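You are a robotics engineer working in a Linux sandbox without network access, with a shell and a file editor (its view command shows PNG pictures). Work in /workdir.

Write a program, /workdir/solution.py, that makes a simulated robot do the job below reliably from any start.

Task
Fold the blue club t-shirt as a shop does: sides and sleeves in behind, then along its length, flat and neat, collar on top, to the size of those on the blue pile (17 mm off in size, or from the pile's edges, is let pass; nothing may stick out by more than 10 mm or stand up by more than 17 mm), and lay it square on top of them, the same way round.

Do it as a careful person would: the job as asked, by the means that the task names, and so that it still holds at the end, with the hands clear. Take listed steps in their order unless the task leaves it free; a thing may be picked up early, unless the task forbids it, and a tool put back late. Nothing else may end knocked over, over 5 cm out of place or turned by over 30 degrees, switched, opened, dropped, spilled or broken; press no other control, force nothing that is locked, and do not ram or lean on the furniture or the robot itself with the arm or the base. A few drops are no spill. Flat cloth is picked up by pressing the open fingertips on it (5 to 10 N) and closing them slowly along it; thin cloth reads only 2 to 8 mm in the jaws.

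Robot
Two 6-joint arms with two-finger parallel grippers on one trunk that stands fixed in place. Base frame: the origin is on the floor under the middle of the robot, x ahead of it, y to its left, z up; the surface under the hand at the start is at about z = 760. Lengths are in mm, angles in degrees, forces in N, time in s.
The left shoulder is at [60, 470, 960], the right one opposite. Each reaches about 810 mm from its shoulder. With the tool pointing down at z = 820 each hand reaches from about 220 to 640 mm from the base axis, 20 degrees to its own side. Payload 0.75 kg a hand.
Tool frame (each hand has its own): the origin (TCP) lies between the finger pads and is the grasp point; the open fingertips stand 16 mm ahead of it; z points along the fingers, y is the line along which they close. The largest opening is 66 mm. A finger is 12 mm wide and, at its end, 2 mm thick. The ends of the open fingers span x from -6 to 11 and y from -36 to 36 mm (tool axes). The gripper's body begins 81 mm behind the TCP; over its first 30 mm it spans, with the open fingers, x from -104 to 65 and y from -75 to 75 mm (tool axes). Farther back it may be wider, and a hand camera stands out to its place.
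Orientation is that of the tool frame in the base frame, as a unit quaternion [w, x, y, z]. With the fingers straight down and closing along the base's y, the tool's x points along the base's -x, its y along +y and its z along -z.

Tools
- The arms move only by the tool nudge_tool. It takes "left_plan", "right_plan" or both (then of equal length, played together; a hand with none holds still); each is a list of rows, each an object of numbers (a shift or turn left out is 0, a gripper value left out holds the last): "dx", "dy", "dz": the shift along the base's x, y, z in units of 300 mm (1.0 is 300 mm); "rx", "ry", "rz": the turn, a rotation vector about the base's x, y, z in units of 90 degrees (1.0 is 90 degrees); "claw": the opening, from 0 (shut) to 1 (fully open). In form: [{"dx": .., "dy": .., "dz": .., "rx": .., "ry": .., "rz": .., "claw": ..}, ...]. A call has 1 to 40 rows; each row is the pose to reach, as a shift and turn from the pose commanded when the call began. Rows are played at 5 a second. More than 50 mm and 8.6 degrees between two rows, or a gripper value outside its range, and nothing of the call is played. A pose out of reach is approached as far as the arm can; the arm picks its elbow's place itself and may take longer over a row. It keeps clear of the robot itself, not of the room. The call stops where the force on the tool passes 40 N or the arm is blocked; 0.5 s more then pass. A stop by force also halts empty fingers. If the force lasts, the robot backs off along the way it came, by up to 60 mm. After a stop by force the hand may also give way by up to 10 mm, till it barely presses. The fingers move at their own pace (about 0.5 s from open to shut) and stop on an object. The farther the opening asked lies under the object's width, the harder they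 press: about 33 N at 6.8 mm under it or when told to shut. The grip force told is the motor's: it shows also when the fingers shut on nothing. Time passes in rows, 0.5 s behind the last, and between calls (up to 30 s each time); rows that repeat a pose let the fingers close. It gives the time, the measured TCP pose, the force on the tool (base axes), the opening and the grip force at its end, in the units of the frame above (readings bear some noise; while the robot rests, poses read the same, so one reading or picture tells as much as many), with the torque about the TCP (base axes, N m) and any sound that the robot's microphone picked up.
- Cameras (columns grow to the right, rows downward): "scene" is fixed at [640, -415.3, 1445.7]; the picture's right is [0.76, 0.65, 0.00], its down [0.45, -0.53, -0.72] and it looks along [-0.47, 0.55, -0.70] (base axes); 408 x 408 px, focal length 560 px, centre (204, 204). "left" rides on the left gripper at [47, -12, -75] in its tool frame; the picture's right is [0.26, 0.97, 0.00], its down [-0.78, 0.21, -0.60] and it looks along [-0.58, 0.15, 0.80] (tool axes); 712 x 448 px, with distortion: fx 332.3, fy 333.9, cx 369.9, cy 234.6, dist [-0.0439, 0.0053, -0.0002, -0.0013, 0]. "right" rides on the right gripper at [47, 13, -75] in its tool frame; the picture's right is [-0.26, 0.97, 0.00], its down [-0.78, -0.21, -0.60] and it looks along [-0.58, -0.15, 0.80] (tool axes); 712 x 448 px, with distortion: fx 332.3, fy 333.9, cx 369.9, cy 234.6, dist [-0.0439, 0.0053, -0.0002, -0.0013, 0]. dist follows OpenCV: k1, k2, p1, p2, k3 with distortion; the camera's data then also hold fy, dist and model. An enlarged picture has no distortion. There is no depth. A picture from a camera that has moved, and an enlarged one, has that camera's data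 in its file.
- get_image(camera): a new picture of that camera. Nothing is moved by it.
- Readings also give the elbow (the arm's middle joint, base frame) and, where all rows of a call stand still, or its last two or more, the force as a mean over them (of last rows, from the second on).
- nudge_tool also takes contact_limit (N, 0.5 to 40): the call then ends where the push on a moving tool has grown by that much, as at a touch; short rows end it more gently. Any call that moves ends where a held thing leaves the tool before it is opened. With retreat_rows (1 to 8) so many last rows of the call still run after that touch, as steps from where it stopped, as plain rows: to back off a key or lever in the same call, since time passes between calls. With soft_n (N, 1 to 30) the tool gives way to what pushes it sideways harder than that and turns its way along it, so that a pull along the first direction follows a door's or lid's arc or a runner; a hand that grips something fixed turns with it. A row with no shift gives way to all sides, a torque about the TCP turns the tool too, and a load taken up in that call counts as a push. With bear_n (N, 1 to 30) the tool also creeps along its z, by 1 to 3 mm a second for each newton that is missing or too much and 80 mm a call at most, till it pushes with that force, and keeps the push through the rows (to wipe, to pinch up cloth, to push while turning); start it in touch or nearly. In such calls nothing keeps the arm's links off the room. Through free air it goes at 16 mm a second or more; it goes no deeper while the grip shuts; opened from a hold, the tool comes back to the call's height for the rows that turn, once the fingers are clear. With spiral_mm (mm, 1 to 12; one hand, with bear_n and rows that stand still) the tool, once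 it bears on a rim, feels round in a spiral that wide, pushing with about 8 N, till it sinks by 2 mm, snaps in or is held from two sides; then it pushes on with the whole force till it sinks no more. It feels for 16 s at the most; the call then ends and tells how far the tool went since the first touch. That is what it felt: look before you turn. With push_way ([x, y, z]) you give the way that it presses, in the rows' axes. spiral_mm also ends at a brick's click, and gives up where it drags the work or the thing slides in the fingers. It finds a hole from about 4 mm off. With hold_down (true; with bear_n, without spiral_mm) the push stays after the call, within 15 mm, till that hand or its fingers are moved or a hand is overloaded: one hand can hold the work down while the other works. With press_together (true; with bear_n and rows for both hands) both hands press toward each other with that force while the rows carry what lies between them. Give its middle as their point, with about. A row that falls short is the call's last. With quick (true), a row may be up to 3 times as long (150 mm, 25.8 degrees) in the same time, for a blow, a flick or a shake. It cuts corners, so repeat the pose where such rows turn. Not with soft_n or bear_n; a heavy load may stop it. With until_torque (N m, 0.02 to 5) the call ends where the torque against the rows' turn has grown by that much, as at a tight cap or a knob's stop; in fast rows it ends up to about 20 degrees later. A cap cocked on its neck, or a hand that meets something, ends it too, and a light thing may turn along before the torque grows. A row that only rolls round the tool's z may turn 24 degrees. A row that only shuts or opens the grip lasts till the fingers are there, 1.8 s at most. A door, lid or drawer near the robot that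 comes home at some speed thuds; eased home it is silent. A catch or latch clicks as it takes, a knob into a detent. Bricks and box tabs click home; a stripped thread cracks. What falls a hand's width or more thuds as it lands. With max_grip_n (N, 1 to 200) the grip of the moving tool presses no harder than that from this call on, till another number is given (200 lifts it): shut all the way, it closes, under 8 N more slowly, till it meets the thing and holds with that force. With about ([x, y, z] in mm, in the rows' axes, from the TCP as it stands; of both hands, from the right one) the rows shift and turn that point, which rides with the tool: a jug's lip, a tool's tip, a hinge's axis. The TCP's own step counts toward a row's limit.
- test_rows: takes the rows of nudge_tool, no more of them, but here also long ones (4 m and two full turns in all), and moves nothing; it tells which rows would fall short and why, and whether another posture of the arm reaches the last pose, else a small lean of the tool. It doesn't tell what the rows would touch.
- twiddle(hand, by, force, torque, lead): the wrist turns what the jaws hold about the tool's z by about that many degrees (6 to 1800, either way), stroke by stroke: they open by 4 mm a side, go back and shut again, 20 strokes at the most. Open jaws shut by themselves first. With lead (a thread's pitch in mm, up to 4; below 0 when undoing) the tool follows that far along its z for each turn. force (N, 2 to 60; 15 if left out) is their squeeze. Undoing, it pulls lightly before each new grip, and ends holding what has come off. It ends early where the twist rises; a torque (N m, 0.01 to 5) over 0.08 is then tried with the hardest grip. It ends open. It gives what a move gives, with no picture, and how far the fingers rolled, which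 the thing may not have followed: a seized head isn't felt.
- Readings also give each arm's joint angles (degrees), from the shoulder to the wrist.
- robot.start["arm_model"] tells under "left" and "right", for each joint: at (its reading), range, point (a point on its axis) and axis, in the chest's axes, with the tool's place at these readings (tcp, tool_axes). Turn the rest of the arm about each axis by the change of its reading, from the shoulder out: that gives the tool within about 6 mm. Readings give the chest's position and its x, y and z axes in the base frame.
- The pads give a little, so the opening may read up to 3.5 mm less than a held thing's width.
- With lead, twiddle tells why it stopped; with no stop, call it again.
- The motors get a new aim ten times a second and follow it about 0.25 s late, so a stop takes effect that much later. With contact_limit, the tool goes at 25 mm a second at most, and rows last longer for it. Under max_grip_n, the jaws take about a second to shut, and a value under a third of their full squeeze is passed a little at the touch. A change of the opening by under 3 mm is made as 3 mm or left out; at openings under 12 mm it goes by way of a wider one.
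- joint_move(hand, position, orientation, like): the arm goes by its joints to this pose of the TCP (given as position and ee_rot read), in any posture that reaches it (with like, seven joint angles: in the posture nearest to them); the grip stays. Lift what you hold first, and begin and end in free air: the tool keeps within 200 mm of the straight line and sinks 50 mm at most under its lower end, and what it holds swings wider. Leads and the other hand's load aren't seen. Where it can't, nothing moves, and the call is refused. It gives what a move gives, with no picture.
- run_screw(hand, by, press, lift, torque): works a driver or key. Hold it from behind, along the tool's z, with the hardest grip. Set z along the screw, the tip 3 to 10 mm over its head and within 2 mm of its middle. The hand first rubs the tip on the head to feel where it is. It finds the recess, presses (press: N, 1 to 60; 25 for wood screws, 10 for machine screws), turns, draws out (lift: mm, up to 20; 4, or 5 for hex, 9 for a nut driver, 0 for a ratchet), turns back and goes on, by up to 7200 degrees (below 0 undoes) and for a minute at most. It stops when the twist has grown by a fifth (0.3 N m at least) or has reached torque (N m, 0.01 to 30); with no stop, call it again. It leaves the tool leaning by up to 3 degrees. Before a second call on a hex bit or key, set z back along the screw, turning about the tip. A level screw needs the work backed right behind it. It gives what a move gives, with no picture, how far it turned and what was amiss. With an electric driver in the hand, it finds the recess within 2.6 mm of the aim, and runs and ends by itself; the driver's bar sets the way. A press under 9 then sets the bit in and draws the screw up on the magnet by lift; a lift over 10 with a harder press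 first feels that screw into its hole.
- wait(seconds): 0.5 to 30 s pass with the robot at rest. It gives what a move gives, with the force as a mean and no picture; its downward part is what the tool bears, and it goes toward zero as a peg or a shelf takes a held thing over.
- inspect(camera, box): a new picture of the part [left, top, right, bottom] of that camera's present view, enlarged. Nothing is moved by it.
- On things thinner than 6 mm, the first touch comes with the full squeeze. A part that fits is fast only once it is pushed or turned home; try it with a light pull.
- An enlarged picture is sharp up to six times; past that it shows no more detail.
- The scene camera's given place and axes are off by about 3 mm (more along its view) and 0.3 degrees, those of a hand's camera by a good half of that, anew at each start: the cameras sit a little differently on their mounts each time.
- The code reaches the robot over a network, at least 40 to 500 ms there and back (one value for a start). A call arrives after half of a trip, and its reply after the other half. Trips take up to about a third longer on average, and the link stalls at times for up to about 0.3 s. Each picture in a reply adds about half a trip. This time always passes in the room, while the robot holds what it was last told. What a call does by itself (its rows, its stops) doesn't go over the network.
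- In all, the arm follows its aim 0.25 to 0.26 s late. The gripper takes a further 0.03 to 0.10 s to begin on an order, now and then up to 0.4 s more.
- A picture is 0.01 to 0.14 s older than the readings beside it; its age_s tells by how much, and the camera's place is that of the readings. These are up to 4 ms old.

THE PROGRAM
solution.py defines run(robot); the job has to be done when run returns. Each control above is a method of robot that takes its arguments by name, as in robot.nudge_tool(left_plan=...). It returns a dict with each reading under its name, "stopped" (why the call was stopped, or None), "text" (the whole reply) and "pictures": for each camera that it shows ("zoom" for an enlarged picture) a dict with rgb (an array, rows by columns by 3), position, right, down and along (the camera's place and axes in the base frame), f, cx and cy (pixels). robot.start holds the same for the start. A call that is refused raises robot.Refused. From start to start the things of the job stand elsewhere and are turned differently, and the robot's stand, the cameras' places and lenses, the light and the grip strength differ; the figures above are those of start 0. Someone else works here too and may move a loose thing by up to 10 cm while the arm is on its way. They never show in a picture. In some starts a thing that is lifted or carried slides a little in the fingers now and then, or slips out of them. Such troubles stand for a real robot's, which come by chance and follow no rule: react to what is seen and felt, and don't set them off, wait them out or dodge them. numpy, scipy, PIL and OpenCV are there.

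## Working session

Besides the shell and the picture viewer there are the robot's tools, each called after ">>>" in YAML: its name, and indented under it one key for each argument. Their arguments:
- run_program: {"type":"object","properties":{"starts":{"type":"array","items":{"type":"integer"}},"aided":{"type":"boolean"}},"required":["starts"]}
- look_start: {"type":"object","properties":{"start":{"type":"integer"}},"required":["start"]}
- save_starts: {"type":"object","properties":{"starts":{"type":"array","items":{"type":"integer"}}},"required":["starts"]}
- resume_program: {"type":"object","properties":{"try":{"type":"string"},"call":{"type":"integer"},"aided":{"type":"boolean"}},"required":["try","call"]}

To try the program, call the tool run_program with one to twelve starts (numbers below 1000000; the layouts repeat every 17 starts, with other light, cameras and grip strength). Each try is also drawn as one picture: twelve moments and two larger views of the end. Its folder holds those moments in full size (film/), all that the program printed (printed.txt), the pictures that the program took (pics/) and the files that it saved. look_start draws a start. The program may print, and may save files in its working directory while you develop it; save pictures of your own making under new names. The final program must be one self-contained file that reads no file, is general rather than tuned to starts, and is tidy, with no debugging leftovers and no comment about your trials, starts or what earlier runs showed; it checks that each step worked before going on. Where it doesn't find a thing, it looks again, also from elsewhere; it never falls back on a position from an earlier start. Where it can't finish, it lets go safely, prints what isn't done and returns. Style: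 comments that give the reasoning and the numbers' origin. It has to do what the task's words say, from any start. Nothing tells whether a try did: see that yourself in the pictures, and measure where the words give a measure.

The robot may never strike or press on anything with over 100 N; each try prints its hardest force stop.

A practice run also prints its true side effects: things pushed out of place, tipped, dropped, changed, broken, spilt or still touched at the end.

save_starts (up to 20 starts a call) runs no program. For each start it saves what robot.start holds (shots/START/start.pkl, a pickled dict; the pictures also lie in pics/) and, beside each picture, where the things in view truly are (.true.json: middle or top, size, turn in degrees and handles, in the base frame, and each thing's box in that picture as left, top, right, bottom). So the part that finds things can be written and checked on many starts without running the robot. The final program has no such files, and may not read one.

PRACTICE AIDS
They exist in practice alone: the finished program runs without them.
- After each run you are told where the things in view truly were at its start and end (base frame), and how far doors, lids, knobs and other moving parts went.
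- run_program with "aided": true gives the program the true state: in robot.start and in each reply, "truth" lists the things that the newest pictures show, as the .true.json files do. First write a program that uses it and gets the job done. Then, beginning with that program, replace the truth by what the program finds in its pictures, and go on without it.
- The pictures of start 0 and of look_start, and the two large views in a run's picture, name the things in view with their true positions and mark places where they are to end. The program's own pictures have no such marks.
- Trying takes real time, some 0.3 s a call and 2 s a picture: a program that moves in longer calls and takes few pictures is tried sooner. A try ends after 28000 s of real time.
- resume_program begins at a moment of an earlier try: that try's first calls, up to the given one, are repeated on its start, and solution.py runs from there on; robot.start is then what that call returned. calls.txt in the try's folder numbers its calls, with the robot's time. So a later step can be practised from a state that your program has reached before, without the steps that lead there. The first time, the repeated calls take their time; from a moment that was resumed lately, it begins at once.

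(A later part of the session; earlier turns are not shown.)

```bash
cd /workdir && cat src/e_cloth.py
```

```text
# ---------------------------------------------------------------- handling cloth

# Hand poses (x, y, height, facing, lean) whose pictures together show the whole work place,
# and those that show the pile's side of the table.
OVER_SHIRT = {"left": (325, 195, 420, -60, 0), "right": (350, -445, 435, 105, -12)}
OVER_PILE = {"left": (290, 400, 420, -15, -4), "right": (374, -300, 400, 10, -8)}


def outlook(places, ahead=0.0):
    return {hand: Pose(at((x + ahead, y), height), tool_axes(facing, lean), JAWS)
            for hand, (x, y, height, facing, lean) in places.items()}


def both(opening):
    return dict.fromkeys(HANDS, opening)


class Bench:
    """The table with the pile on it, and the plain moves of work with cloth."""

    def __init__(self, robot):
        self.rig = rig = Rig(robot)
        pictures = robot.start["pictures"]
        views = [View(pictures["scene"], "scene")] + [rig.view(hand, pictures[hand]) for hand in HANDS]
        for places in (OVER_PILE, OVER_SHIRT):
            rig.go(outlook(places))
            views += [rig.look(hand) for hand in HANDS]
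        rig.map = TableMap(views)
        for hand, view in zip(HANDS, views[-2:]):
            rig.arms[hand].note(view)
        self.edge = table_edge(views)
        self.set_pile(find_pile(views[-4:]))
        self.sight = Sight(views[-2:], self.pile)

    def set_pile(self, frame):
        self.pile = frame
        for arm in self.rig.arms.values():
            arm.pile = frame

    def look(self, hands):
        """Pictures from these hands; what they show of the cover for the first time extends the map."""
        views = [self.rig.look(hand) for hand in hands]
        for view in views:
            if view.located:
                self.rig.map.add(view, only_new=True)
        return views

    def survey(self, height=6.0):
        """Look at the shirt from above with both hands; its widest part is so high."""
        self.rig.go(outlook(OVER_SHIRT, 0.9 * max(0.0, self.edge - 240)))
        self.sight = Sight(self.look(HANDS), self.pile, height)
        return self.sight

    def stances(self, grips, spin=0.0, most=MOST_TURN):
        """Poses for pinches (for each hand a spot, and the way that the ridge is to run) after which the
        wrists can still turn by `spin`; None if they are out of reach."""
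        if any(spot is None for spot, _ in grips.values()):
            return None
        turns = (-MOST_TURN - min(spin, 0), most - max(spin, 0))
        return self.rig.stances({hand: (at(spot), ridge, turns) for hand, (spot, ridge) in grips.items()})

    def take(self, choose, openings, least=0.3, height=1.5):
        """Pinch the cloth at the poses that `choose` picks from the sight; a miss is followed by a fresh look."""
        for miss in range(3):
            poses = choose()
            if poses is None:
                raise Trouble("the cloth is out of reach")
            if self.pinch(poses, openings, height - 2 * miss):
                if all(least < self.rig.arms[hand].opening < 22 for hand in poses):
                    return
                self.let_go(openings)
            self.survey(self.sight.height)
        raise Trouble("the fingers got no hold of the cloth")

    def pinch(self, poses, openings, height):
        """Shut the fingers on the table at these poses, unless a look from close by shows the shirt moved."""
        rig = self.rig
        rig.go({**outlook(OVER_PILE), **{hand: pose.shifted(UP * 75, JAWS) for hand, pose in poses.items()}})
        if not all([self.sight.agrees(rig.look(hand), self.pile, pose.tip) for hand, pose in poses.items()]):
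            print('DBG moved')
            return False
        rig.go({hand: pose.shifted(UP * (height + 26), openings[hand]) for hand, pose in poses.items()})
        for above in (20.0, 0.0):
            rig.settle({hand: pose.tip + UP * (height + above) for hand, pose in poses.items()}, tries=1)
        rig.grip(dict.fromkeys(poses, 0.0), **({"max_grip_n": self.squeeze} if self.squeeze else {}))
        print('DBG pinch', {h: (rig.pose(h).tip - p.tip, rig.arms[h].opening, round(p.facing()), round(np.degrees(np.arccos(min(1, -p.axes[2, 2]))))) for h, p in poses.items()})
        return True

    def check_hold(self, hands):
        for hand in hands:
            if self.rig.arms[hand].opening < 0.2:   # empty jaws read 0, two layers of cloth about 2
                raise Trouble("the cloth has slipped from the %s hand" % hand)

    def let_go(self, openings, onward=None):
        """Open the fingers and lift them. At the end of a fold the hands move `onward` as they open, so
        that the rear fingers don't push the fold back but stroke the pinched ends flat."""
        rig = self.rig
        if onward is None or self.sweep is None:
            rig.grip(openings)
        else:
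            rig.grip(dict.fromkeys(openings, 13.0))
            rig.go(*({hand: rig.pose(hand).shifted(np.r_[onward * (opening / 2 - 6 + more), 0.2 * more + 1], opening)
                      for hand, opening in openings.items()} for more in (0, self.sweep)), step=9, fine=True)
        rig.go({hand: rig.pose(hand).shifted(UP * 90) for hand in openings})

    def put_down(self):
        """After a mishap: let go. If the shirt hangs, one hand first lowers it onto the free part of the table."""
        rig = self.rig
        hanging = [hand for hand in HANDS if 0.2 <= rig.arms[hand].opening < 22 and rig.pose(hand).tip[2] > TABLE_Z + 100]
        carrier = hanging[-1] if hanging else None
        with suppress(Trouble):
            self.let_go({hand: 40.0 for hand in HANDS if hand != carrier})
            if carrier:
                rig.go({**outlook(OVER_PILE), carrier: rig.pose(carrier)})
                spot = (self.edge + 150, -100.0 if carrier == "left" else -220.0)
                rig.go(*({carrier: rig.arms[carrier].upright(at(spot, height))} for height in (380, 35)))
        if carrier:
            with suppress(Trouble):
                self.let_go({carrier: 40.0})

    def lay_line(self, start, end):
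        """Hang the shirt from the right hand and lay it in a line: its farthest corner comes to lie free."""
        rig = self.rig
        lifted = rig.pose("right").shifted(UP * 100)
        rig.go({"right": lifted}, {"right": Pose(at(start, 540), tool_axes(5))}, stay=3)
        self.check_hold(["right"])
        rig.go(*({"right": Pose(tip, tool_axes(5))} for tip in (at(start, 510), at(end + unit(start - end) * 60, 30), at(end, 18))))
        self.let_go({"right": 30.0})


class Hold:
    """The shirt in both hands. Moves are given in a frame that goes with the shirt, and the wrists turn with it.

    A place is (frame, d, n, height); each of the last three is one number, or one for each hand.
    """

    def __init__(self, bench, frame):
        self.bench, self.rig, self.angle = bench, bench.rig, frame.angle
        poses = [self.rig.pose(hand) for hand in HANDS]
        self.d, self.n = frame.local([pose.tip for pose in poses]).T
        self.axes = [pose.axes for pose in poses]
        straights = [bearing(pose.tip - self.rig.arms[hand].shoulder) for hand, pose in zip(HANDS, poses)]
        self.facings = [straight + wrap(pose.facing() - straight) for straight, pose in zip(straights, poses)]

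    def grips(self, frame, *place):
        """For each hand: the hand's name, its arm, where its fingertips are, and its turn."""
        for hand, facing, d, n, height in zip(HANDS, self.facings, *(np.broadcast_to(value, 2) for value in place)):
            arm, tip = self.rig.arms[hand], at(frame((d, n)), height)
            turn = facing + wrap(frame.angle - self.angle) - bearing(tip - arm.shoulder)
            yield hand, arm, tip, np.clip(turn, -MOST_TURN, MOST_TURN)

    def poses(self, *place):
        return {hand: arm.upright(tip, None, turn) for hand, arm, tip, turn in self.grips(*place)}

    def cupped(self, frame, d, n, height, share):
        """Poses in which the hands lean as they did at the pinch; by `share` of it they cup what hangs from them."""
        slack, yaw, roll, tilt = np.array(self.bench.cup) * share
        poses = {}
        for (hand, _, tip, _), axes, side in zip(self.grips(frame, d, n + (slack / 2, -slack / 2), height), self.axes, (1, -1)):
            axes = rot(UP * np.radians(wrap(frame.angle - self.angle) + side * yaw)) @ axes
            poses[hand] = Pose(tip, tipped(tipped(axes, frame.angle + 90 * side, roll), frame.angle + 180, tilt))
        return poses

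    def move(self, *places, **options):
        self.rig.go(*(self.poses(*place) for place in places), linked=True, **options)
        self.bench.check_hold(HANDS)

    def lower(self, *places, step=18.0):
        """The same, slowly, and ending just at the last place with the fingertips level if they can be."""
        last = self.rig.stances({hand: (tip, bearing(tip - arm.shoulder) + turn, np.clip((turn - 30, turn + 30), -MOST_TURN, MOST_TURN))
                                 for hand, arm, tip, turn in self.grips(*places[-1])}) or self.poses(*places[-1])
        self.rig.go(*(self.poses(*place) for place in places[:-1]), last, linked=True, step=step)
        self.rig.settle({hand: pose.tip for hand, pose in last.items()}, 2.5, 1)
        print('DBG lowered', {h: (self.rig.pose(h).tip - p.tip, self.rig.arms[h].opening, round(p.facing()), round(np.degrees(np.arccos(min(1, -p.axes[2, 2]))))) for h, p in last.items()})
        self.bench.check_hold(HANDS)
```

```bash
cd /workdir && cat src/f_fold.py
```

```text
# ---------------------------------------------------------------- spreading and folding

HALF_WIDTH = 92.0
PACKET_LENGTH = 222.0
HEM_PINCH, SHOULDER = np.array([12.0, 149.0]), np.array([361.0, 158.0])
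DOWN_SLEEVE = unit(SLEEVE_TIP - SHIRT[4])


class Folder(Bench):

    def left_bound(self):
        """The y up to which the shirt and the left hand may go without touching the pile."""
        return min(self.pile(PILE_OUTLINE)[:, 1].min() - 55, 60.0)

    def line_out(self, pick):
        """Lay the shirt in a line to the right, from the first tip that `pick` names and the right hand reaches."""
        def choose():
            return next(filter(None, (self.stances({"right": (spot, bearing(out))}) for spot, out in pick())), None)

        self.take(choose, {"right": 42.0})
        self.lay_line(np.array([self.edge + 150, 15.0]), np.array([self.edge + 170, -505.0]))
        self.survey()

    def line_ends(self):
        return self.stances({hand: (spot, bearing(out)) for hand, (spot, out) in zip(HANDS, self.sight.ends())})

    def diagonal(self):
        """A shirt that was laid by both sleeves has its hem flat and far: the poses that take the hem's
        left corner, or the side as near to it as the arm reaches, and the right sleeve. Else None."""
        lie = Lie(self.sight, cut(SHIRT, (200, 0), (1, 0)))
        print('DBG T', round(lie.misfit, 1), round(lie.frame.angle))
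        if lie.misfit > 4.5 or abs(wrap(lie.frame.angle - 180)) > 30:
            return None
        tip, out = self.sight.tip(heading(-110))
        spots = (lie.frame((d, -HEM_PINCH[1] + 4)) for d in np.arange(HEM_PINCH[0], 150, 8))
        return next(filter(None, (self.stances({"left": (spot, -40), "right": (tip, bearing(out))}, 40) for spot in spots)), None)

    def open_out(self, choose):
        """Take the shirt by two far tips and lay it toward the robot: a sleeve comes to lie flat on the far side."""
        self.take(choose, both(36.0))
        left, right = (self.rig.pose(hand).tip[:2] for hand in HANDS)
        lying, laid = Frame(left, bearing(right - left)), Frame((max(self.edge + 20, 270.0), self.left_bound()), -90)
        hold = Hold(self, lying)
        d = hold.d
        hold.move((lying, d, 0, 70), (laid, d, 365, 370), stay=3)
        hold.move((laid, d, 365, 345), (laid, d, 30, 32), (laid, d, 0, 20), step=30)
        self.let_go(both(30.0))
        self.survey()

    def hem_spot(self, frame, side, radius):
        """Where to pinch the hem's corner on this side; None if it isn't within `radius` of its place."""
        corner = np.array([0, SHIRT_SIDE])
        found = self.sight.corner(frame(corner * (1, side)), unit((-1, side)) @ frame.axes, radius)
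        return None if found is None else found + ((HEM_PINCH - corner) * (1, side)) @ frame.axes

    def far_side(self):
        """The lie of a far side that is flat, with its hem on the left, and the poses that take it; else None."""
        lie, side = flat_side(self.sight) or (None, 0)
        if side == 1 and abs(wrap(lie.frame.angle + 90)) < 75:
            frame = lie.frame
            poses = self.stances({"left": (self.hem_spot(frame, 1, 120), frame.angle),
                                  "right": (frame(SHOULDER + DOWN_SLEEVE * self.gather / 2), frame.angle + bearing(DOWN_SLEEVE) - 90)}, wrap(-90 - frame.angle))
            return poses and (lie, poses)
        return None

    def turn_over(self):
        """Hang the shirt by the hem's corner and the shoulder of its far side and lay it toward the robot.

        If it comes to lie on its face, that side is folded over at once, and True is returned.
        """
        lies = []

        def choose():
            lie, poses = self.far_side() or (None, None)
            lies.append(lie)
            return poses

        openings = {"left": 34.0, "right": self.gather}
        self.take(choose, openings)
        lying, fold = lies[-1].frame, lies[-1].front
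        laid = Frame((max(self.edge + 117, 390.0), 5.0) if fold else (max(self.edge + 140, 400.0), min(self.left_bound(), 40.0)), -90)
        hold = Hold(self, lying)
        d = HEM_PINCH[0] + np.array([0, min(SHOULDER[0] - HEM_PINCH[0] + 3, np.ptp(hold.d) + 40)])
        print('DBG side hold', hold.d, hold.n, d)
        middle = Frame((lying((0, SHIRT_SIDE)) + laid((0, 215))) / 2, -90 + wrap(lying.angle + 90) / 2)
        drop = np.array([0, 24])
        hold.move((lying, hold.d, hold.n - drop, 60), (middle, d, 0, 250 + drop), (laid, d, (215, 270), 405 + drop), stay=3)
        lay = (laid, d, (215, 270), 385 + drop), (laid, d, 185, 288 + drop), (laid, d, -70, 65 + drop)
        if fold:
            hold.move(*lay, (laid, d, (-122, -140), (40, 55)), step=25)
            hold.lower(*((laid, d, n, height) for n, height in (((-92, -88), (42, 62)), ((-68, -35), (32, 50)), ((-54, 0), (20, 34)), ((-50, -4), (10, 13)))))
            dbg_hang(self, 'over', at(laid((200, 0)), 30), 240)
        else:
            hold.move(*lay, (laid, d, -135 - drop, 20), step=25)
        self.let_go(openings)
        self.survey()
        return fold

    def near_fold(self, frame):
        """How far from the shirt's middle the near fold lies, at the hem and at the sleeve's tip, and how crooked it is."""
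        ds = np.arange(20.0, 380, 10)
        widths = np.array([self.sight.reach(frame((d, -HALF_WIDTH)), -frame.axes[1], 45) + HALF_WIDTH for d in ds])
        line = np.polyfit(ds, widths, 1)
        return np.polyval(line, (HEM_PINCH[0], SLEEVE_TIP[0])), np.abs(widths - np.polyval(line, ds)).max()

    def half_folded(self):
        """The lie of the shirt on its face with a neat near fold; None if it lies otherwise."""
        lie = Lie(self.sight, cut(SHIRT, (0, -70), (0, -1)))
        widths, crooked = self.near_fold(lie.frame)
        print('DBG half', round(lie.misfit, 1), lie.front, lie.frame.origin, round(lie.frame.angle), widths, round(crooked))
        neat = lie.misfit < 4.3 and np.abs(widths - (82, 88)).max() < 20 and crooked < 12
        return lie if neat and not lie.front else None

    def loose_tips(self):
        """The tip that stands off from the line last held, as hanging from that one unrolls the rest; then others."""
        sight = self.sight
        (left, _), (right, _) = sight.ends()
        way = across(unit(left - right))
        off = (sight.points - left) @ way
        return [sight.tip(way * np.sign(off.max() + off.min()))] + self.right_tips()

    def right_tips(self):
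        return [self.sight.tip(heading(way), 18) for way in (-90, -135, 180)]

    def sleeve_tips(self):
        """The tip of a sleeve that lies flat, if there is one."""
        lie, side = flat_side(self.sight) or (None, 0)
        return [(lie.frame((SLEEVE_TIP - (3, 14)) * (1, side)), np.array([0, side]) @ lie.frame.axes)] if lie else []

    def spread(self):
        """Work the heap open till it lies face down with its near side folded in."""
        for round in range(12):
            if _LOG['clock'] > self.patience: break
            _LOG['round'] = tag = _LOG.get('round', -1) + 1
            try:
                if self.far_side():
                    done = self.turn_over() and self.half_folded()
                    snapshot(self, 'b%d_turn' % tag)
                    if done:
                        return
                    continue
                if self.diagonal():
                    self.open_out(self.diagonal)
                    snapshot(self, 'b%d_diag' % tag)
                    continue
                if self.sleeve_tips():
                    self.line_out(lambda: self.sleeve_tips() + self.right_tips())
                else:
                    self.line_out(self.loose_tips if tag else self.right_tips)
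                    snapshot(self, 'b%d_first' % tag, state=False)
                    self.line_out(lambda: self.sight.ends())
                snapshot(self, 'b%d_line' % tag, state=False)
                self.open_out(self.line_ends)
                snapshot(self, 'b%d_open' % tag)
            except Trouble as trouble:
                print('TROUBLE', trouble)
                self.put_down()
                self.survey()
                snapshot(self, 'b%d_trouble' % tag, state=False)
        raise Trouble("the shirt could not be spread out")

    def fold_far(self):
        """Roll the far side over, low, by the hem's corner and the sleeve's tip, till the strip is as wide as the pile."""
        frames = []

        def choose():
            lie = self.half_folded()
            if lie is None:
                raise Trouble("the near fold has come undone")
            frame = lie.frame
            frames.append(frame)
            tip = self.sight.corner(frame(SLEEVE_TIP), unit((0.2, 1)) @ frame.axes, 32)
            return self.stances({"left": (self.hem_spot(frame, 1, 32), frame.angle),
                                 "right": (None if tip is None else tip + (-5, -self.cuff) @ frame.axes, frame.angle)})

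        self.take(choose, both(32.0))
        frame = frames[-1]
        hold = Hold(self, frame)
        d, fold = hold.d + (-1, 4), np.array(self.totals) - self.near_fold(frame)[0] + (14, 19)
        print('DBG far', 'hold', hold.d, hold.n, 'fold', fold)
        flap = hold.n - fold
        hold.lower(*((frame, d, fold + flap * share, height) for share, height in
                     ((0.9, (20, 30)), (0.45, (36, 65)), (0, (42, 78)), (-0.55, (32, 58)), (-1, (10, 19)))))
        self.let_go(both(32.0), -frame.axes[1])
        self.survey(8.0)

    def sides(self, frame, ds):
        """The n of the folded shirt's two sides at each d: the right one, then the left one."""
        return np.array([[side * (self.sight.reach(frame((d, side * 85)), frame.axes[1] * side, 50) + 85) for side in (-1, 1)] for d in ds])

    def end(self, frame, d, way, ns):
        """The d of the folded shirt's end near `d` at each n; `way` is 1 toward the collar, else -1."""
        return np.array([d + way * self.sight.reach(frame((d, n)), frame.axes[0] * way, 55) for n in ns])

    def centred(self, frame, ds):
        """The frame moved onto the line midway between the sides."""
        slope, offset = np.polyfit(ds, self.sides(frame, ds).mean(1), 1)
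        return Frame(frame((0, offset)), frame.angle + np.degrees(slope))

    def strip(self):
        """The frame of the shirt with both sides folded in, from the middle of its hem; its collar is on the right."""
        frame = Lie(self.sight, between(86, -86), whole=True).frame
        frame = frame if abs(wrap(frame.angle + 90)) < 90 else Frame(frame((SHIRT_LENGTH - 10, 0)), frame.angle + 180)
        ds = np.arange(20, 381, 20)
        frame = self.centred(frame, ds)
        sides, ns = self.sides(frame, ds), np.arange(-60, 61, 10)
        print('DBG strip', frame.origin, round(frame.angle), 'widths', np.ptp(sides, axis=1)[::3], 'hem', self.end(frame, 0, -1, ns)[::3],
              'collar', self.end(frame, 410, 1, np.arange(-75, 76, 15)))
        if np.abs(sides).max() > 103 or np.abs(sides[ds > 200]).min() < 70:
            raise Trouble("the sides are not folded in straight")
        return frame

    def fold_hem(self):
        """Lift the hem, draw the strip toward the middle of the table by it, and lay the hem on the shoulders."""
        frames = []

        def choose():
            frame = self.strip()
            frames.append(frame)
            ns = self.sides(frame, (15, 25, 35)).mean(0) + (14, -14)
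            return self.stances({hand: (frame((d + 12, n)), frame.angle + 90) for hand, d, n in zip(HANDS, self.end(frame, 0, -1, ns), ns)})

        self.take(choose, both(self.hem_bite), 1.2)
        lying, ns, ds = frames[-1], np.arange(-75.0, 76, 5), np.arange(320.0, 385, 4)
        ends = self.end(lying, 410, 1, ns)
        shoulders, top = np.vstack([np.c_[ends, ns]] + [np.c_[ds, side] for side in self.sides(lying, ds).T]), ends.mean()
        hold = Hold(self, lying)
        # The pinch that lies farther in has less cloth below it; both must pull alike, or the strip swerves.
        n, ahead = hold.n + (-2, 2), hold.d - hold.d.mean()
        # The packet is to lie as far to the right as the left hand can bring the hem.
        reach = lying([(top - self.gap - by, n[0]) for by in range(300)]) - self.rig.arms["left"].shoulder[:2]
        drawn = np.argmax((np.linalg.norm(reach, axis=1) < 718) & (reach[:, 1] > -675))
        laid = Frame(lying((-drawn, 0)), lying.angle)
        print('DBG hem', 'hold', hold.d, hold.n, 'laid', laid.origin, laid.angle, 'top', top)
        hold.move((lying, hold.d, n, 45), (lying, ahead - 25, n, 120), (laid, 92 + 0.7 * ahead, n, 190 - 0.7 * ahead), step=22, stay=1)
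        hold.move(*((laid, d, n, height - 0.7 * ahead) for d, height in ((125, 178), (200, 150), (280, 110))), step=22)
        views = self.look(HANDS)
        dump_views('hemmid', views, laid=(laid.origin, laid.angle), edge=self.edge, shoulders=shoulders)
        laid = self.slid(laid, shoulders, views)
        land = top - self.gap - ahead / 2
        hold.lower((laid, land - 25, n, 60), (laid, land, n, 22), step=22)
        self.let_go(both(self.hem_bite), laid.axes[0])
        self.survey(8.0)

    def slid(self, frame, outline, views):
        """The frame moved to where these views show the outline, which is that of an end toward the collar."""
        blue, seen = blue_in(views, 5.0)
        depth, known = depth_in(shrink(grow(blue, 2), 2)), shrink(seen, 3)
        shifts = np.mgrid[-45:46:1.5, -45:46:3].reshape(2, -1).T
        points = frame(outline + shifts[:, None])
        off = np.where(sample(known, points) > 0.5, np.minimum(np.abs(sample(depth, points)), 8), 4).mean(1)
        best = np.argmin(off + 0.02 * np.abs(shifts[:, 1]))
        print('DBG slid', shifts[best], off[best])
        return Frame(frame(shifts[best]), frame.angle)

    def packet(self):
        """The frame of the folded shirt, from the middle of its fold toward the collar, and its length."""
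        box = mirrored([(0, 90), (PACKET_LENGTH - 10, 90)])
        frame = Lie(self.sight, box, whole=True).frame
        frame = Frame(frame(box.mean(0)), -90 + wrap(2 * (frame.angle + 90)) / 2)
        ds, ns = np.arange(-80, 71, 10), np.arange(-60, 61, 10)
        frame = self.centred(frame, ds)
        fold, collar, sides = self.end(frame, -110, -1, ns), self.end(frame, 110, 1, ns), self.sides(frame, ds)
        print('DBG packet', frame.origin, round(frame.angle), 'width', np.ptp(sides, axis=1)[::3], 'fold', fold[::3], 'collar', collar)
        length = collar.max() - fold.mean()
        if not 200 < length < 275 or np.abs(sides).max() > 105:
            raise Trouble("the folded shirt is not of the pile's size")
        return Frame(frame((fold.mean(), 0)), frame.angle), length
```

```bash
cd /workdir && cat src/g_pile.py src/dbg.py xlib.py
```

```text
# ---------------------------------------------------------------- the pile

SHARPEST = 0.24   # degrees a millimetre: two fingertips steer the pile round a radius of 240 mm


def pushed(poses, face, length, turn):
    """Where piles (rows of x, y, angle) get by an arc; `face` is the push's way from the collar's, in degrees."""
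    way = np.radians(poses[..., 2] + face + turn / 2)
    return poses + np.stack(np.broadcast_arrays(length * np.cos(way), length * np.sin(way), turn), -1)


def points_of(poses, points):
    """Points of the pile for each of many poses: an array of poses by points by x and y."""
    cos, sin = (f(np.radians(poses[:, 2:])) for f in (np.cos, np.sin))
    d, n = np.asarray(points, float).T
    return np.stack([poses[:, :1] + d * cos - n * sin, poses[:, 1:2] + d * sin + n * cos], -1)


def pose_of(frame):
    return np.r_[frame.origin, wrap(frame.angle)]


class Mover(Folder):

    def see_pile(self):
        """Find the pile afresh from straight above it."""
        views = []
        for turn in (40, -40):
            self.rig.go({"left": self.rig.arms["left"].gaze(at(self.pile.origin, PILE_TOP), turn, -15, 420)})
            views += self.look(["left"])
        dump_views('pile%d' % _LOG['calls'], views, pile=(self.pile.origin, self.pile.angle))
        frame = find_pile(views)
        if frame is None:
            raise Trouble("the pile is not in view")
        self.set_pile(frame)
        print('DBG pile', pose_of(frame), pile_truth())

    def push(self, face, length, turn):
        """Push the pile along an arc with both open fingertips, low on one of its sides."""
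        rig, start = self.rig, pose_of(self.pile)
        half = (PILE_WIDTH if face % 180 else PILE_LENGTH) / 2 + 8
        self.set_pile(None)

        def place(share, gap):
            pile = pushed(start, face, length * share, turn * share)
            return pile[:2] - heading(pile[2] + face) * (half + gap), pile[2] + face

        # Pushing toward its own shoulder the hand goes backward, as the wrist can't roll that far.
        backward = any(abs(wrap(way - bearing(spot - rig.arms["left"].shoulder[:2]))) > 125
                       for spot, way in (place(share, 0) for share in (0, 0.5, 1)))

        def behind(share, gap, height):
            spot, way = place(share, gap)
            return {"left": Pose(at(spot, height), tool_axes(way + 180 * backward, -10 if backward else 15), JAWS)}

        def low():
            """The height that leaves the lower fingertip 3 mm over the table, after a look at the cover."""
            located = rig.look("left").located
            print('DBG low', located, rig.pose("left").tip, 33 * rig.pose("left").axes[2, 1])
            return 3.0 + 33 * abs(rig.pose("left").axes[2, 1])

        done = 0.0
        try:
            rig.go(behind(0, 35, 120), behind(0, 35, 55))
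            low()
            rig.go(behind(0, 35, 24))
            height = low()
            rig.settle({"left": behind(0, 28, height + 1)["left"].tip}, 2, 1)
            for part in np.array_split(np.linspace(0, 1, 2 + int(length / 20)), 1 + int(length / 80)):
                rig.go(*(behind(share, 0, height) for share in part), step=12, fine=True)
                height, done = low(), part[-1]
        except Trouble as trouble:   # the next look at the pile tells how far it has got
            print('TROUBLE in push', trouble)
        end = pushed(start, face, length * done, turn * done)
        back = np.r_[-heading(end[2] + face), 0.0]
        rig.go(*({"left": rig.pose("left").shifted(back * away + UP * up)} for away, up in ((22, 8), (35, 120))))
        print('DBG pushed', face, length, turn, end)
        self.set_pile(Frame(end[:2], end[2]))

    def next_push(self, miss, right_bound, faces):
        """The first of the one or two pushes that leave the least `miss` (mm, for rows of poses). The pile is
        kept on the table, left of `right_bound`, and no farther out than it stood, where other things lie."""
        box = mirrored([(-111, 92), (111, 92)])
        farthest = points_of(self.home[None], box)[..., 0].max() + 10

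        def trespass(poses):
            x, y = points_of(poses, box).T
            return 5 * np.max([self.edge + 8 - x.min(0), x.max(0) - farthest, right_bound - y.min(0), 0 * x[0]], 0)

        legs = np.array([(face, length, length * SHARPEST * steer) for face in faces
                         for length in np.arange(0, 310, 10.0) for steer in np.linspace(-1, 1, 9 if length else 1)])
        effort = 0.02 * legs[:, 1] + 0.05 * np.abs(legs[:, 2]) + 4 * (legs[:, 1] > 0)
        first = pushed(pose_of(self.pile), *legs.T)
        costs = np.where(legs[:, 1] > 0, effort + trespass(first), np.inf)
        for i in np.flatnonzero(legs[:, 1] > 0):
            ends = pushed(first[i], *legs.T)
            costs[i] += np.min(effort + miss(ends) + trespass(ends))
        return legs[np.argmin(costs)]

    def bring_within_reach(self, left_end):
        shoulder = self.rig.arms["right"].shoulder[:2]

        def miss(poses, slack=0.0):
            far = 0.8 * (np.linalg.norm(points_of(poses, [(112, -80)])[:, 0] - shoulder, axis=1) - 740)
            near = 255 - points_of(poses, mirrored([(-140, 78)]))[..., 0].min(1)
            askew = 2 * (np.abs(wrap(poses[:, 2] - 3)) - 5)
            return np.maximum(np.array([far, near, askew]) - slack, 0).sum(0)

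        for _ in range(5):
            if miss(pose_of(self.pile)[None], 26.0)[0] <= 0:
                return
            self.push(*self.next_push(miss, left_end + 30, (0, 90, 180, 270)))
            self.see_pile()
        raise Trouble("the pile could not be brought within reach")

    def stack(self):
        """Hang the packet by the corners of its fold and lay it on the pile, toward the robot, with the collar trailing."""
        packets = []

        def choose():
            frame, length = self.packet()
            packets.append((frame, length))
            ns = self.sides(frame, (25, 35, 45)).mean(0) + (self.side_in, -self.side_in)
            ds = [np.median(self.end(frame, 0, -1, n * np.linspace(0.55, 1, 7))) + self.inset for n in ns]
            print('DBG spots', ns, np.array(ds))
            return self.stances({hand: (frame((d, n)), frame.angle + 90) for hand, d, n in zip(HANDS, ds, ns)},
                                wrap(self.pile.angle + 180 - frame.angle) + 35, 90)

        self.take(choose, both(self.bite), self.least, 1.0)
        lying, length = packets[-1]
        hold = Hold(self, lying)
        # The pinch that lies farther in has less cloth below it: that hand stays lower, and nearer the collar.
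        n, ahead, free = hold.n + (-2, 2), self.even * (hold.d - hold.d.mean()), length - 8
        print('DBG flip hold', hold.d, hold.n, 'length', length)
        # The frame of the landing: from the fingertips' last place, away from the collar.
        laid = Frame(self.pile((self.land, 0)), self.pile.angle + 180)
        middle = Frame((lying((0.3 * free, 0)) + laid((-free, 0))) / 2, lying.angle + wrap(laid.angle - lying.angle) / 2)
        high = self.top + free + 20 - ahead
        def carry(*places, **options):
            self.rig.go(*(hold.cupped(frame, d, n, height, cup) for frame, d, height, cup in places), linked=True, **options)
            self.check_hold(HANDS)

        carry((lying, hold.d, 45, 0), (lying, 0.17 * free + 0.7 * ahead, 0.6 * free - 0.7 * ahead, 0), (lying, 0.28 * free, 0.9 * free - ahead, self.early),
              (lying, 0.3 * free, high, self.early), (middle, 0, high, 1), (laid, 5 - free, high - 4, 1), step=22, stay=2)
        dbg_hang(self, 'hang')
        way = [(laid, (free + 10) * (on - 1) - ahead * on, self.top + (free - ahead) * up + 14, cup)
               for on, up, cup in ((0.15, 0.89, 1), (0.38, 0.72, 1), (0.62, 0.48, 1), (0.85, 0.2, 0.5), (1.0, 0.0, 0))]
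        carry(*way[:3], step=18)
        dump_views('mid', self.look(HANDS), edge=self.edge, pile=(self.pile.origin, self.pile.angle)); shirt_report(self, 'mid')
        carry(*way[3:], step=18)
        self.rig.settle({hand: pose.tip for hand, pose in hold.cupped(*way[-1][:2], n, *way[-1][2:]).items()}, 2.5, 1)
        print('DBG landed', {h: (self.pile.local(self.rig.pose(h).tip), self.rig.pose(h).tip[2] - 760 - self.top, self.rig.pose(h).axes[:, 2], round(self.rig.pose(h).facing())) for h in HANDS})
        dbg_hang(self, 'landed', at(self.pile((-60, 0)), 60), 150); shirt_report(self, 'landed')
        self.rig.grip(both(16.0))
        self.rig.go(*({hand: self.rig.pose(hand).shifted(np.r_[laid.axes[0] * out, up], 30.0) for hand in HANDS}
                      for out, up in self.stroke), step=14, fine=True)

    def examine(self, name=None):
        """The shirt on the pile, seen twice from above and from both sides."""
        rig, pile, left = self.rig, self.pile, self.rig.arms["left"]
        park, views = outlook(OVER_PILE)["right"], []
        for turn in (-125, 0):
            rig.go({"left": left.gaze(at(pile.origin, PILE_TOP + 25), turn, -26, 400), "right": park})
            views += self.look(["left"])
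        low = Pose(at((self.edge + 130, min(pile.origin[1] - 300, -60)), 40), tool_axes(0), JAWS)
        low.axes = tool_axes(bearing(pile.origin - low.tip[:2]), 38)
        rig.go({"left": Pose(at(pile((0, 270)), 230), tool_axes(pile.angle - 90, 15), JAWS), "right": low.shifted(UP * 150, JAWS)})
        views += self.look(["left"])
        rig.look("right")
        rig.go({"right": low})
        views += self.look(["right"])
        rig.go({"right": low.shifted(UP * 150, JAWS)}, {"right": park})
        seen = Stacked(views, pile)
        if name: exam_report(self, name, views, seen)
        return seen

    def nudge(self, way, along, start, end, height=40.0):
        """Push one edge of the shirt on the pile in, from `start` to `end`; `way` points out of that edge."""
        rig, pile, out = self.rig, self.pile, heading(way)
        straight = bearing(pile(out * end) - rig.arms["left"].shoulder[:2])
        facing = straight + wrap(2 * (pile.angle + way - straight)) / 2

        def beside(far, above):
            return {"left": Pose(at(pile(out * (far + 7) + across(out) * along), above), tool_axes(facing), 56.0)}

        rig.go(beside(start + 18, 130))
        rig.look("left")
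        rig.go(beside(start + 16, height))
        rig.settle({"left": beside(start + 10, height)["left"].tip}, 1.5, 1)
        rig.go(beside(end, height), step=8, fine=True)
        rig.settle({"left": beside(end, height)["left"].tip}, 1.5, 1)
        print('DBG nudged', way, along, start, end, pile.local(rig.pose("left").tip), rig.pose("left").tip[2] - 760)
        rig.go(beside(end + 14, height + 4), beside(end + 20, 130), fine=True)

    def pat(self, spots):
        """Press the shirt down on the pile with the left hand's open fingertips."""
        def over(d, n, height):
            return {"left": Pose(at(self.pile((d, n)), self.top + height), tool_axes(self.pile.angle), JAWS)}

        for d, n in spots:
            self.rig.go(over(d + 20, n, 75), over(d + 10, n, 40), over(d, n, 10), step=20, stay=1)
            print('DBG pat', self.pile.local(self.rig.pose("left").tip), self.rig.pose("left").tip[2] - 760 - self.top)
            self.rig.go(over(d, n, 75))

    def bring_home(self):
        def miss(poses):
            return np.linalg.norm(poses[:, :2] - self.home[:2], axis=1) + 1.5 * np.abs(wrap(poses[:, 2] - self.home[2]))

        for _ in range(4):
            if miss(pose_of(self.pile)[None])[0] <= 30:
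                return
            self.push(*self.next_push(miss, -100.0, (0, 90, 270)))
            self.see_pile()

import pickle, time, os
np.set_printoptions(precision=1, suppress=True, linewidth=160)
_LOG = dict(n=0, t0=time.time(), truth=None, clock=0)
class Spy:
    def __init__(s, robot):
        s._r = robot; s.start = robot.start; s.Refused = robot.Refused; s.calls = 0
        _LOG['truth'] = robot.start.get('truth')
    def __getattr__(s, name):
        fn = getattr(s._r, name)
        def call(**kw):
            t = time.time(); r = fn(**kw); s.calls += 1; _LOG['calls'] = _LOG.get('calls', 0) + 1
            if r.get('truth'): _LOG['truth'] = r['truth'] + [t for t in _LOG['truth'] or [] if t['name'] not in [u['name'] for u in r['truth']]]
            if 'left_position' in r:
                _LOG['clock'] = r['clock']
                hs = [h for h in HANDS if h + '_plan' in kw] or HANDS
                extra = [l for l in r['text'].split('\n') if not l.startswith(('left_', 'right_', 'chest', 'clock', 'left joints', 'right joints'))]
                opts = {k: v for k, v in kw.items() if not k.endswith('_plan')}
                print(f"   #{_LOG['calls']} t={r['clock']} real={time.time()-t:.0f} n={len(kw.get(hs[0]+'_plan', []))} {opts or ''}",
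                      *[f"{h[0]}:{r[h+'_position']} w={r[h+'_grip_width']} F={r[h+'_ft_force']}" for h in hs], ' | '.join(extra)[:260], *([r[h+'_joint angles'] for h in hs] if 'out of reach' in r['text'] else []))
            return r
        return call
def shirt_truth():
    for t in _LOG['truth'] or []:
        if t['name'].startswith('blue'): return t
def save_state(name, obj):
    pickle.dump((obj, _LOG.get('calls', 0)), open(name + '.pkl', 'wb'))
def save_top(name, views, marks=(), height=0.0):
    im, _ = top_view(views, height)
    im = np.ascontiguousarray(im[..., ::-1])
    for k, p in enumerate(marks):
        c = tuple(np.int32(np.round(to_cells(p))))
        cv2.circle(im, c, 3, [(0,255,0),(0,255,255),(255,0,255),(255,255,0),(255,255,255)][k % 5], -1)
    im = np.ascontiguousarray(im[::-1, ::-1])
    for y in range(-700, 700, 100): cv2.putText(im, str(y), (int(999 - (y + 810) / CELL) - 12, 515), 0, 0.35, (255, 255, 255), 1)
    for x in range(200, 900, 100): cv2.putText(im, str(x), (200, int(519 - (x - 150) / CELL) + 4), 0, 0.35, (255, 255, 255), 1)
    cv2.imwrite(name + '.png', im[40:, 195:930])

def dump_rig(rig, name='state', **extra):
    d = dict(sum=rig.map.sum, weight=rig.map.weight, model=_LOG['model'], calls=_LOG.get('calls', 0), extra=extra,
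             arms={h: dict(a.__dict__, aim=a.aim.__dict__) for h, a in rig.arms.items()})
    pickle.dump(d, open(name + '.pkl', 'wb')); print('state', name, 'after call', d['calls'])
def new_rig(robot, path=None):
    robot = Spy(robot)
    if path is None:
        _LOG['model'] = {k: robot.start[k] for k in ('arm_model', 'chest position')}
        return Rig(robot)
    d = pickle.load(open(path, 'rb'))
    _LOG['model'] = d['model']; _LOG['calls'] = d['calls']
    st = dict(robot.start)
    if 'left_position' not in st: st = dict(robot.wait(seconds=0.5))
    st.update(d['model']); robot.start = st
    rig = Rig(robot)
    rig.map = TableMap.__new__(TableMap); rig.map.sum, rig.map.weight = d['sum'], d['weight']
    for h, a in d['arms'].items():
        if isinstance(a, dict): rig.arms[h].__dict__.update(a); rig.arms[h].aim = Pose(**a['aim'])
        else: rig.arms[h].sightings, rig.arms[h].moves, rig.arms[h].aim = a[0], a[1], Pose(*a[2])
    rig.extra = d['extra']
    return rig
def dump_views(name, views, **extra):
    pickle.dump(([v.__dict__ for v in views], _LOG['truth'], extra), open(name + '.views', 'wb'))
def start_no():
    import re
    m = re.search(r'start(\d+)', os.getcwd()); return int(m.group(1)) if m else -1
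import builtins
_F = open('log.txt', 'a', buffering=1) if os.path.basename(os.getcwd()) != 'workdir' else None
def print(*a, **k): builtins.print(*a, **k, file=_F)
def pile_truth():
    T=sorted([t for t in _LOG['truth'] or [] if t['name'].startswith('folded')],key=lambda t:-t['centre'][2])
    return [(np.array(t['centre'][:2]),t['yaw']+90,t['tilt'],t['centre'][2]) for t in T]
def snapshot(b,name,marks=(),lines=(),state=True):
    """top picture + views + resumable state"""
    s=b.sight; t=shirt_truth()
    tm=(t['own_corners']+[t['neck']]) if t else []
    if t: print(name,'truth',np.array(tm).tolist(),'top',t['top_z'],'open',t['lies_open'])
    im,_=top_view(s.views,6); im=np.ascontiguousarray(im[...,::-1])
    for c in cv2.findContours(s.cloth.astype(np.uint8),cv2.RETR_EXTERNAL,cv2.CHAIN_APPROX_SIMPLE)[0]: cv2.polylines(im,[c],True,(0,255,255),1)
    for l in lines: cv2.polylines(im,[np.int32(np.round(to_cells(np.array(l))))],True,(255,0,255),1)
    for k,p in enumerate(tm): cv2.circle(im,tuple(np.int32(np.round(to_cells(np.array(p))))),3,[(0,255,0),(0,255,255),(255,0,255),(255,255,0),(255,255,255)][k%5],-1)
    for p in marks: cv2.drawMarker(im,tuple(np.int32(np.round(to_cells(np.array(p))))),(0,0,255),cv2.MARKER_CROSS,9,2)
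    r0=int((b.edge-70-150)/CELL); im=np.ascontiguousarray(im[r0:r0+400,110:760][::-1,::-1])
    cv2.putText(im,f"{start_no()} {name} e={b.edge:.0f} t={_LOG['clock']:.0f}",(4,392),0,0.6,(0,255,255),1)
    cv2.imwrite(name+'.png',im)
    dump_views(name,s.views,edge=b.edge,pile=(b.pile.origin,b.pile.angle))
    if state:
        rig=b.rig
        d=dict(sum=rig.map.sum,weight=rig.map.weight,model=_LOG['model'],calls=_LOG.get('calls',0),edge=b.edge,pile=(b.pile.origin,b.pile.angle),views=[v.__dict__ for v in s.views],truth=_LOG['truth'],
               arms={h:dict(a.__dict__,aim=a.aim.__dict__,pile=None) for h,a in rig.arms.items()})
        pickle.dump(d,open(name+'.pkl','wb')); print('state',name,'after call',d['calls'])
def new_bench(robot,path=None,cls=None):
    robot=Spy(robot); cls=cls or Bench
    if path is None:
        _LOG['model']={k:robot.start[k] for k in ('arm_model','chest position')}
        return cls(robot)
    d=pickle.load(open(path,'rb')); _LOG['model']=d['model']; _LOG['calls']=d['calls']; _LOG['truth']=d['truth']
    st=dict(robot.start)
    if 'left_position' not in st: st=dict(robot.wait(seconds=0.5))
    st.update(d['model']); robot.start=st
    b=cls.__new__(cls); b.rig=rig=Rig(robot); b.edge=d['edge']
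    rig.map=TableMap.__new__(TableMap); rig.map.sum,rig.map.weight=d['sum'],d['weight']
    for h,a in d['arms'].items(): rig.arms[h].__dict__.update(a); rig.arms[h].aim=Pose(**a['aim'])
    b.set_pile(Frame(*d['pile'])); V=[]
    for x in d['views']: v=View.__new__(View); v.__dict__.update(x); V.append(v)
    b.sight=Sight(V,b.pile)
    return b
def zoom(b,name,p,half=230):
    v=View(b.rig.robot.start['pictures']['scene'],'scene') if 'scene' in b.rig.robot.start.get('pictures',{}) else View(b.rig.robot.get_image(camera='scene')['pictures']['scene'],'scene')
    c=v.project(np.array(p,float)); r=half*560/norm(np.array(p)-v.place)
    c=np.clip(c,r,408-r) if r<204 else np.array([204,204]); r=min(r,204)
    im=b.rig.robot.inspect(camera='scene',box=[int(c[0]-r),int(c[1]-r),int(c[0]+r),int(c[1]+r)])['pictures']['zoom']['rgb']
    im=np.ascontiguousarray(np.asarray(im)[...,::-1]); cv2.putText(im,f"{start_no()} {name}",(4,im.shape[0]-8),0,0.8,(0,255,255),2); cv2.imwrite('z_'+name+'.png',im)
def dbg_hang(b,name,p=None,half=170):
    if p is None: p=np.mean([b.rig.pose(h).tip for h in HANDS],0); p[2]=(p[2]+TABLE_Z+20)/2
    zoom(b,name,p,half)
    t=shirt_truth()
    if t: print(name,'own',np.array(t['own_corners']+[t['neck']]).astype(int).tolist(),'top',t['top_z'],'w',[b.rig.arms[h].opening for h in HANDS])
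def pile_shot(b,name,side=True):
    b.rig.go({'right':outlook(OVER_PILE)['right']})
    V=[]; arm=b.rig.arms['left']; c=at(b.pile.origin,PILE_TOP+25)
    for turn,lean,dist in ((30,-15,380),(30,0,380)):
        b.rig.go({'left':arm.gaze(c,turn,lean,dist)}); V+=b.look(['left'])
    if side:
        b.rig.go({'left':Pose(at(b.pile((0,250)),75),tool_axes(b.pile.angle-95,42),JAWS)}); V+=b.look(['left'])
        b.rig.go({'left':b.rig.pose('left').shifted(UP*100)})
    dump_views(name,V,edge=b.edge,pile=(b.pile.origin,b.pile.angle))
    t=shirt_truth(); p,a,_,_=pile_truth()[0]; F=Frame(p,a)
    print(name,'pile',pile_truth(),'seen',pose_of(b.pile)); print(name,'corners',F.local(np.array(t['corners'])).round().tolist(),'neck',F.local(np.array(t['neck'])),'top',t['top_z'])
    im,_=top_view(V[:1],62); im=np.ascontiguousarray(im[...,::-1])
    M=np.float32([to_cells(F((150,150))),to_cells(F((150,-150))),to_cells(F((-150,150)))])
    im=cv2.warpAffine(im,cv2.getAffineTransform(M,np.float32([(0,0),(450,0),(0,450)])),(450,450),flags=cv2.INTER_CUBIC)
    cv2.rectangle(im,(int(1.5*(150-94.5)),int(1.5*(150-114.5))),(int(1.5*(150+94.5)),int(1.5*(150+114.5))),(0,255,255),1)
    cv2.putText(im,f"{start_no()} {name} top={t['top_z']-802:.0f}",(4,442),0,0.6,(0,255,255),2); cv2.imwrite(name+'.png',im)
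    if side: cv2.imwrite(name+'_side.png',V[2].rgb[::-1,::-1,::-1])
def shirt_report(b,name):
    t=shirt_truth(); F=b.pile
    print(name,'corners',F.local(np.array(t['corners'])).round().tolist(),'own',F.local(np.array(t['own_corners'])).round().tolist(),'neck',F.local(np.array(t['neck'])),'top',t['top_z']-760-b.top)
def table_shot(b,name,F):
    b.rig.go({'right':outlook(OVER_PILE)['right']})
    arm=b.rig.arms['left']; b.rig.go({'left':arm.gaze(at(F.origin,25),20,-15,430)}); V=b.look(['left'])
    b.rig.go({'left':Pose(at(F((-20,290)),70),tool_axes(F.angle-90,42),JAWS)}); V+=b.look(['left'])
    b.rig.go({'left':b.rig.pose('left').shifted(UP*100)})
    t=shirt_truth(); print(name,'corners',F.local(np.array(t['corners'])).round().tolist(),'own',F.local(np.array(t['own_corners'])).round().tolist(),'neck',F.local(np.array(t['neck'])),'top',t['top_z'])
    im,_=top_view(V[:1],20); im=np.ascontiguousarray(im[...,::-1])
    M=np.float32([to_cells(F((150,150))),to_cells(F((150,-150))),to_cells(F((-150,150)))])
    im=cv2.warpAffine(im,cv2.getAffineTransform(M,np.float32([(0,0),(450,0),(0,450)])),(450,450),flags=cv2.INTER_CUBIC)
    cv2.rectangle(im,(int(1.5*(150-94.5)),int(1.5*(150-114.5))),(int(1.5*(150+94.5)),int(1.5*(150+114.5))),(0,255,255),1)
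    cv2.imwrite(name+'.png',im); cv2.imwrite(name+'_side.png',cv2.resize(V[1].rgb[::-1,::-1,::-1][150:340,200:520],None,fx=2,fy=2,interpolation=cv2.INTER_CUBIC))
def round_shot(b,name):
    """views all round the pile, for the final check"""
    rig=b.rig; L,R=rig.arms['left'],rig.arms['right']; c=at(b.pile.origin,b.top+20); V=[]
    park=outlook(OVER_PILE)
    rig.go({'right':park['right']})
    for turn,lean,dist in ((40,-15,420),(-40,-15,420)):
        rig.go({'left':L.gaze(c,turn,lean,dist)}); V+=b.look(['left'])
    for lean,h in ((15,230),(42,75)):
        rig.go({'left':Pose(at(b.pile((0,270)),h),tool_axes(b.pile.angle-90+15,lean),JAWS),'right':Pose(at(b.pile((0,-270)),h),tool_axes(b.pile.angle+90-15,lean),JAWS)}); V+=b.look(HANDS)
    rig.go({h:rig.pose(h).shifted(UP*120) for h in HANDS}); rig.go({'right':park['right']})
    dump_views(name,V,edge=b.edge,pile=(b.pile.origin,b.pile.angle))
    t=shirt_truth(); F=Frame(*pile_truth()[0][:2]) if b.top else b.pile
    print(name,'pile',pile_truth(),'seen',pose_of(b.pile)); print(name,'corners',F.local(np.array(t['corners'])).round().tolist(),'own',F.local(np.array(t['own_corners'])).round().tolist(),'neck',F.local(np.array(t['neck'])),'top',t['top_z']-760-b.top)
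    im,_=top_view(V[:2],b.top+20); im=np.ascontiguousarray(im[...,::-1])
    M=np.float32([to_cells(F((150,150))),to_cells(F((150,-150))),to_cells(F((-150,150)))])
    im=cv2.warpAffine(im,cv2.getAffineTransform(M,np.float32([(0,0),(450,0),(0,450)])),(450,450),flags=cv2.INTER_CUBIC)
    cv2.rectangle(im,(int(1.5*(150-94.5)),int(1.5*(150-114.5))),(int(1.5*(150+94.5)),int(1.5*(150+114.5))),(0,255,255),1)
    cv2.putText(im,f"{start_no()} {name} top={t['top_z']-760-b.top:.0f}",(4,442),0,0.6,(0,255,255),2)
    S=[]
    for v in V[4:]:
        r=v.axes[:,0].copy(); a=unit(c-v.place); r=unit(np.cross(a,UP)); dn=np.cross(a,r); X,Y=np.meshgrid(np.linspace(-150,150,450),np.linspace(-75,75,225))
        S.append(cv2.remap(v.rgb,np.float32(v.project(c+X[...,None]*r+Y[...,None]*dn)),None,cv2.INTER_CUBIC)[...,::-1])
    cv2.imwrite(name+'.png',np.hstack([im,np.vstack(S)]))
def exam_report(b,name,V,S):
    dump_views(name,V,edge=b.edge,pile=(b.pile.origin,b.pile.angle))
    print('EXAM',name,'min',S.points.min(0),'max',S.points.max(0),'h',S.height,'cork',S.cork,'white',S.white,'located',[int(v.located) for v in V])
    t=shirt_truth(); F=b.pile; top=S.height
    if t:
        F=Frame(*pile_truth()[0][:2]); top=t['top_z']-802
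        print(name,'pile',pile_truth(),'seen',pose_of(b.pile)); print(name,'corners',F.local(np.array(t['corners'])).round().tolist(),'own',F.local(np.array(t['own_corners'])).round().tolist(),'neck',F.local(np.array(t['neck'])),'top',top)
    im,_=top_view(V[:2],62); im=np.ascontiguousarray(im[...,::-1])
    M=np.float32([to_cells(F((150,150))),to_cells(F((150,-150))),to_cells(F((-150,150)))])
    im=cv2.warpAffine(im,cv2.getAffineTransform(M,np.float32([(0,0),(450,0),(0,450)])),(450,450),flags=cv2.INTER_CUBIC)
    cv2.rectangle(im,(int(1.5*(150-94.5)),int(1.5*(150-114.5))),(int(1.5*(150+94.5)),int(1.5*(150+114.5))),(0,255,255),1)
    cv2.putText(im,f"{start_no()} {name} top={top:.0f}",(4,442),0,0.6,(0,255,255),2)
    c=at(b.pile.origin,55); R=[]
    for v in V[2:4]:
        a=unit(c-v.place); r=unit(np.cross(a,UP)); dn=np.cross(a,r); X,Y=np.meshgrid(np.linspace(-170,170,450),np.linspace(-85,85,225))
        R.append(cv2.remap(v.rgb,np.float32(v.project(c+X[...,None]*r+Y[...,None]*dn)),None,cv2.INTER_CUBIC)[...,::-1])
    cv2.imwrite(name+'.png',np.hstack([im,np.vstack(R)]) if len(R)==2 else im)
```

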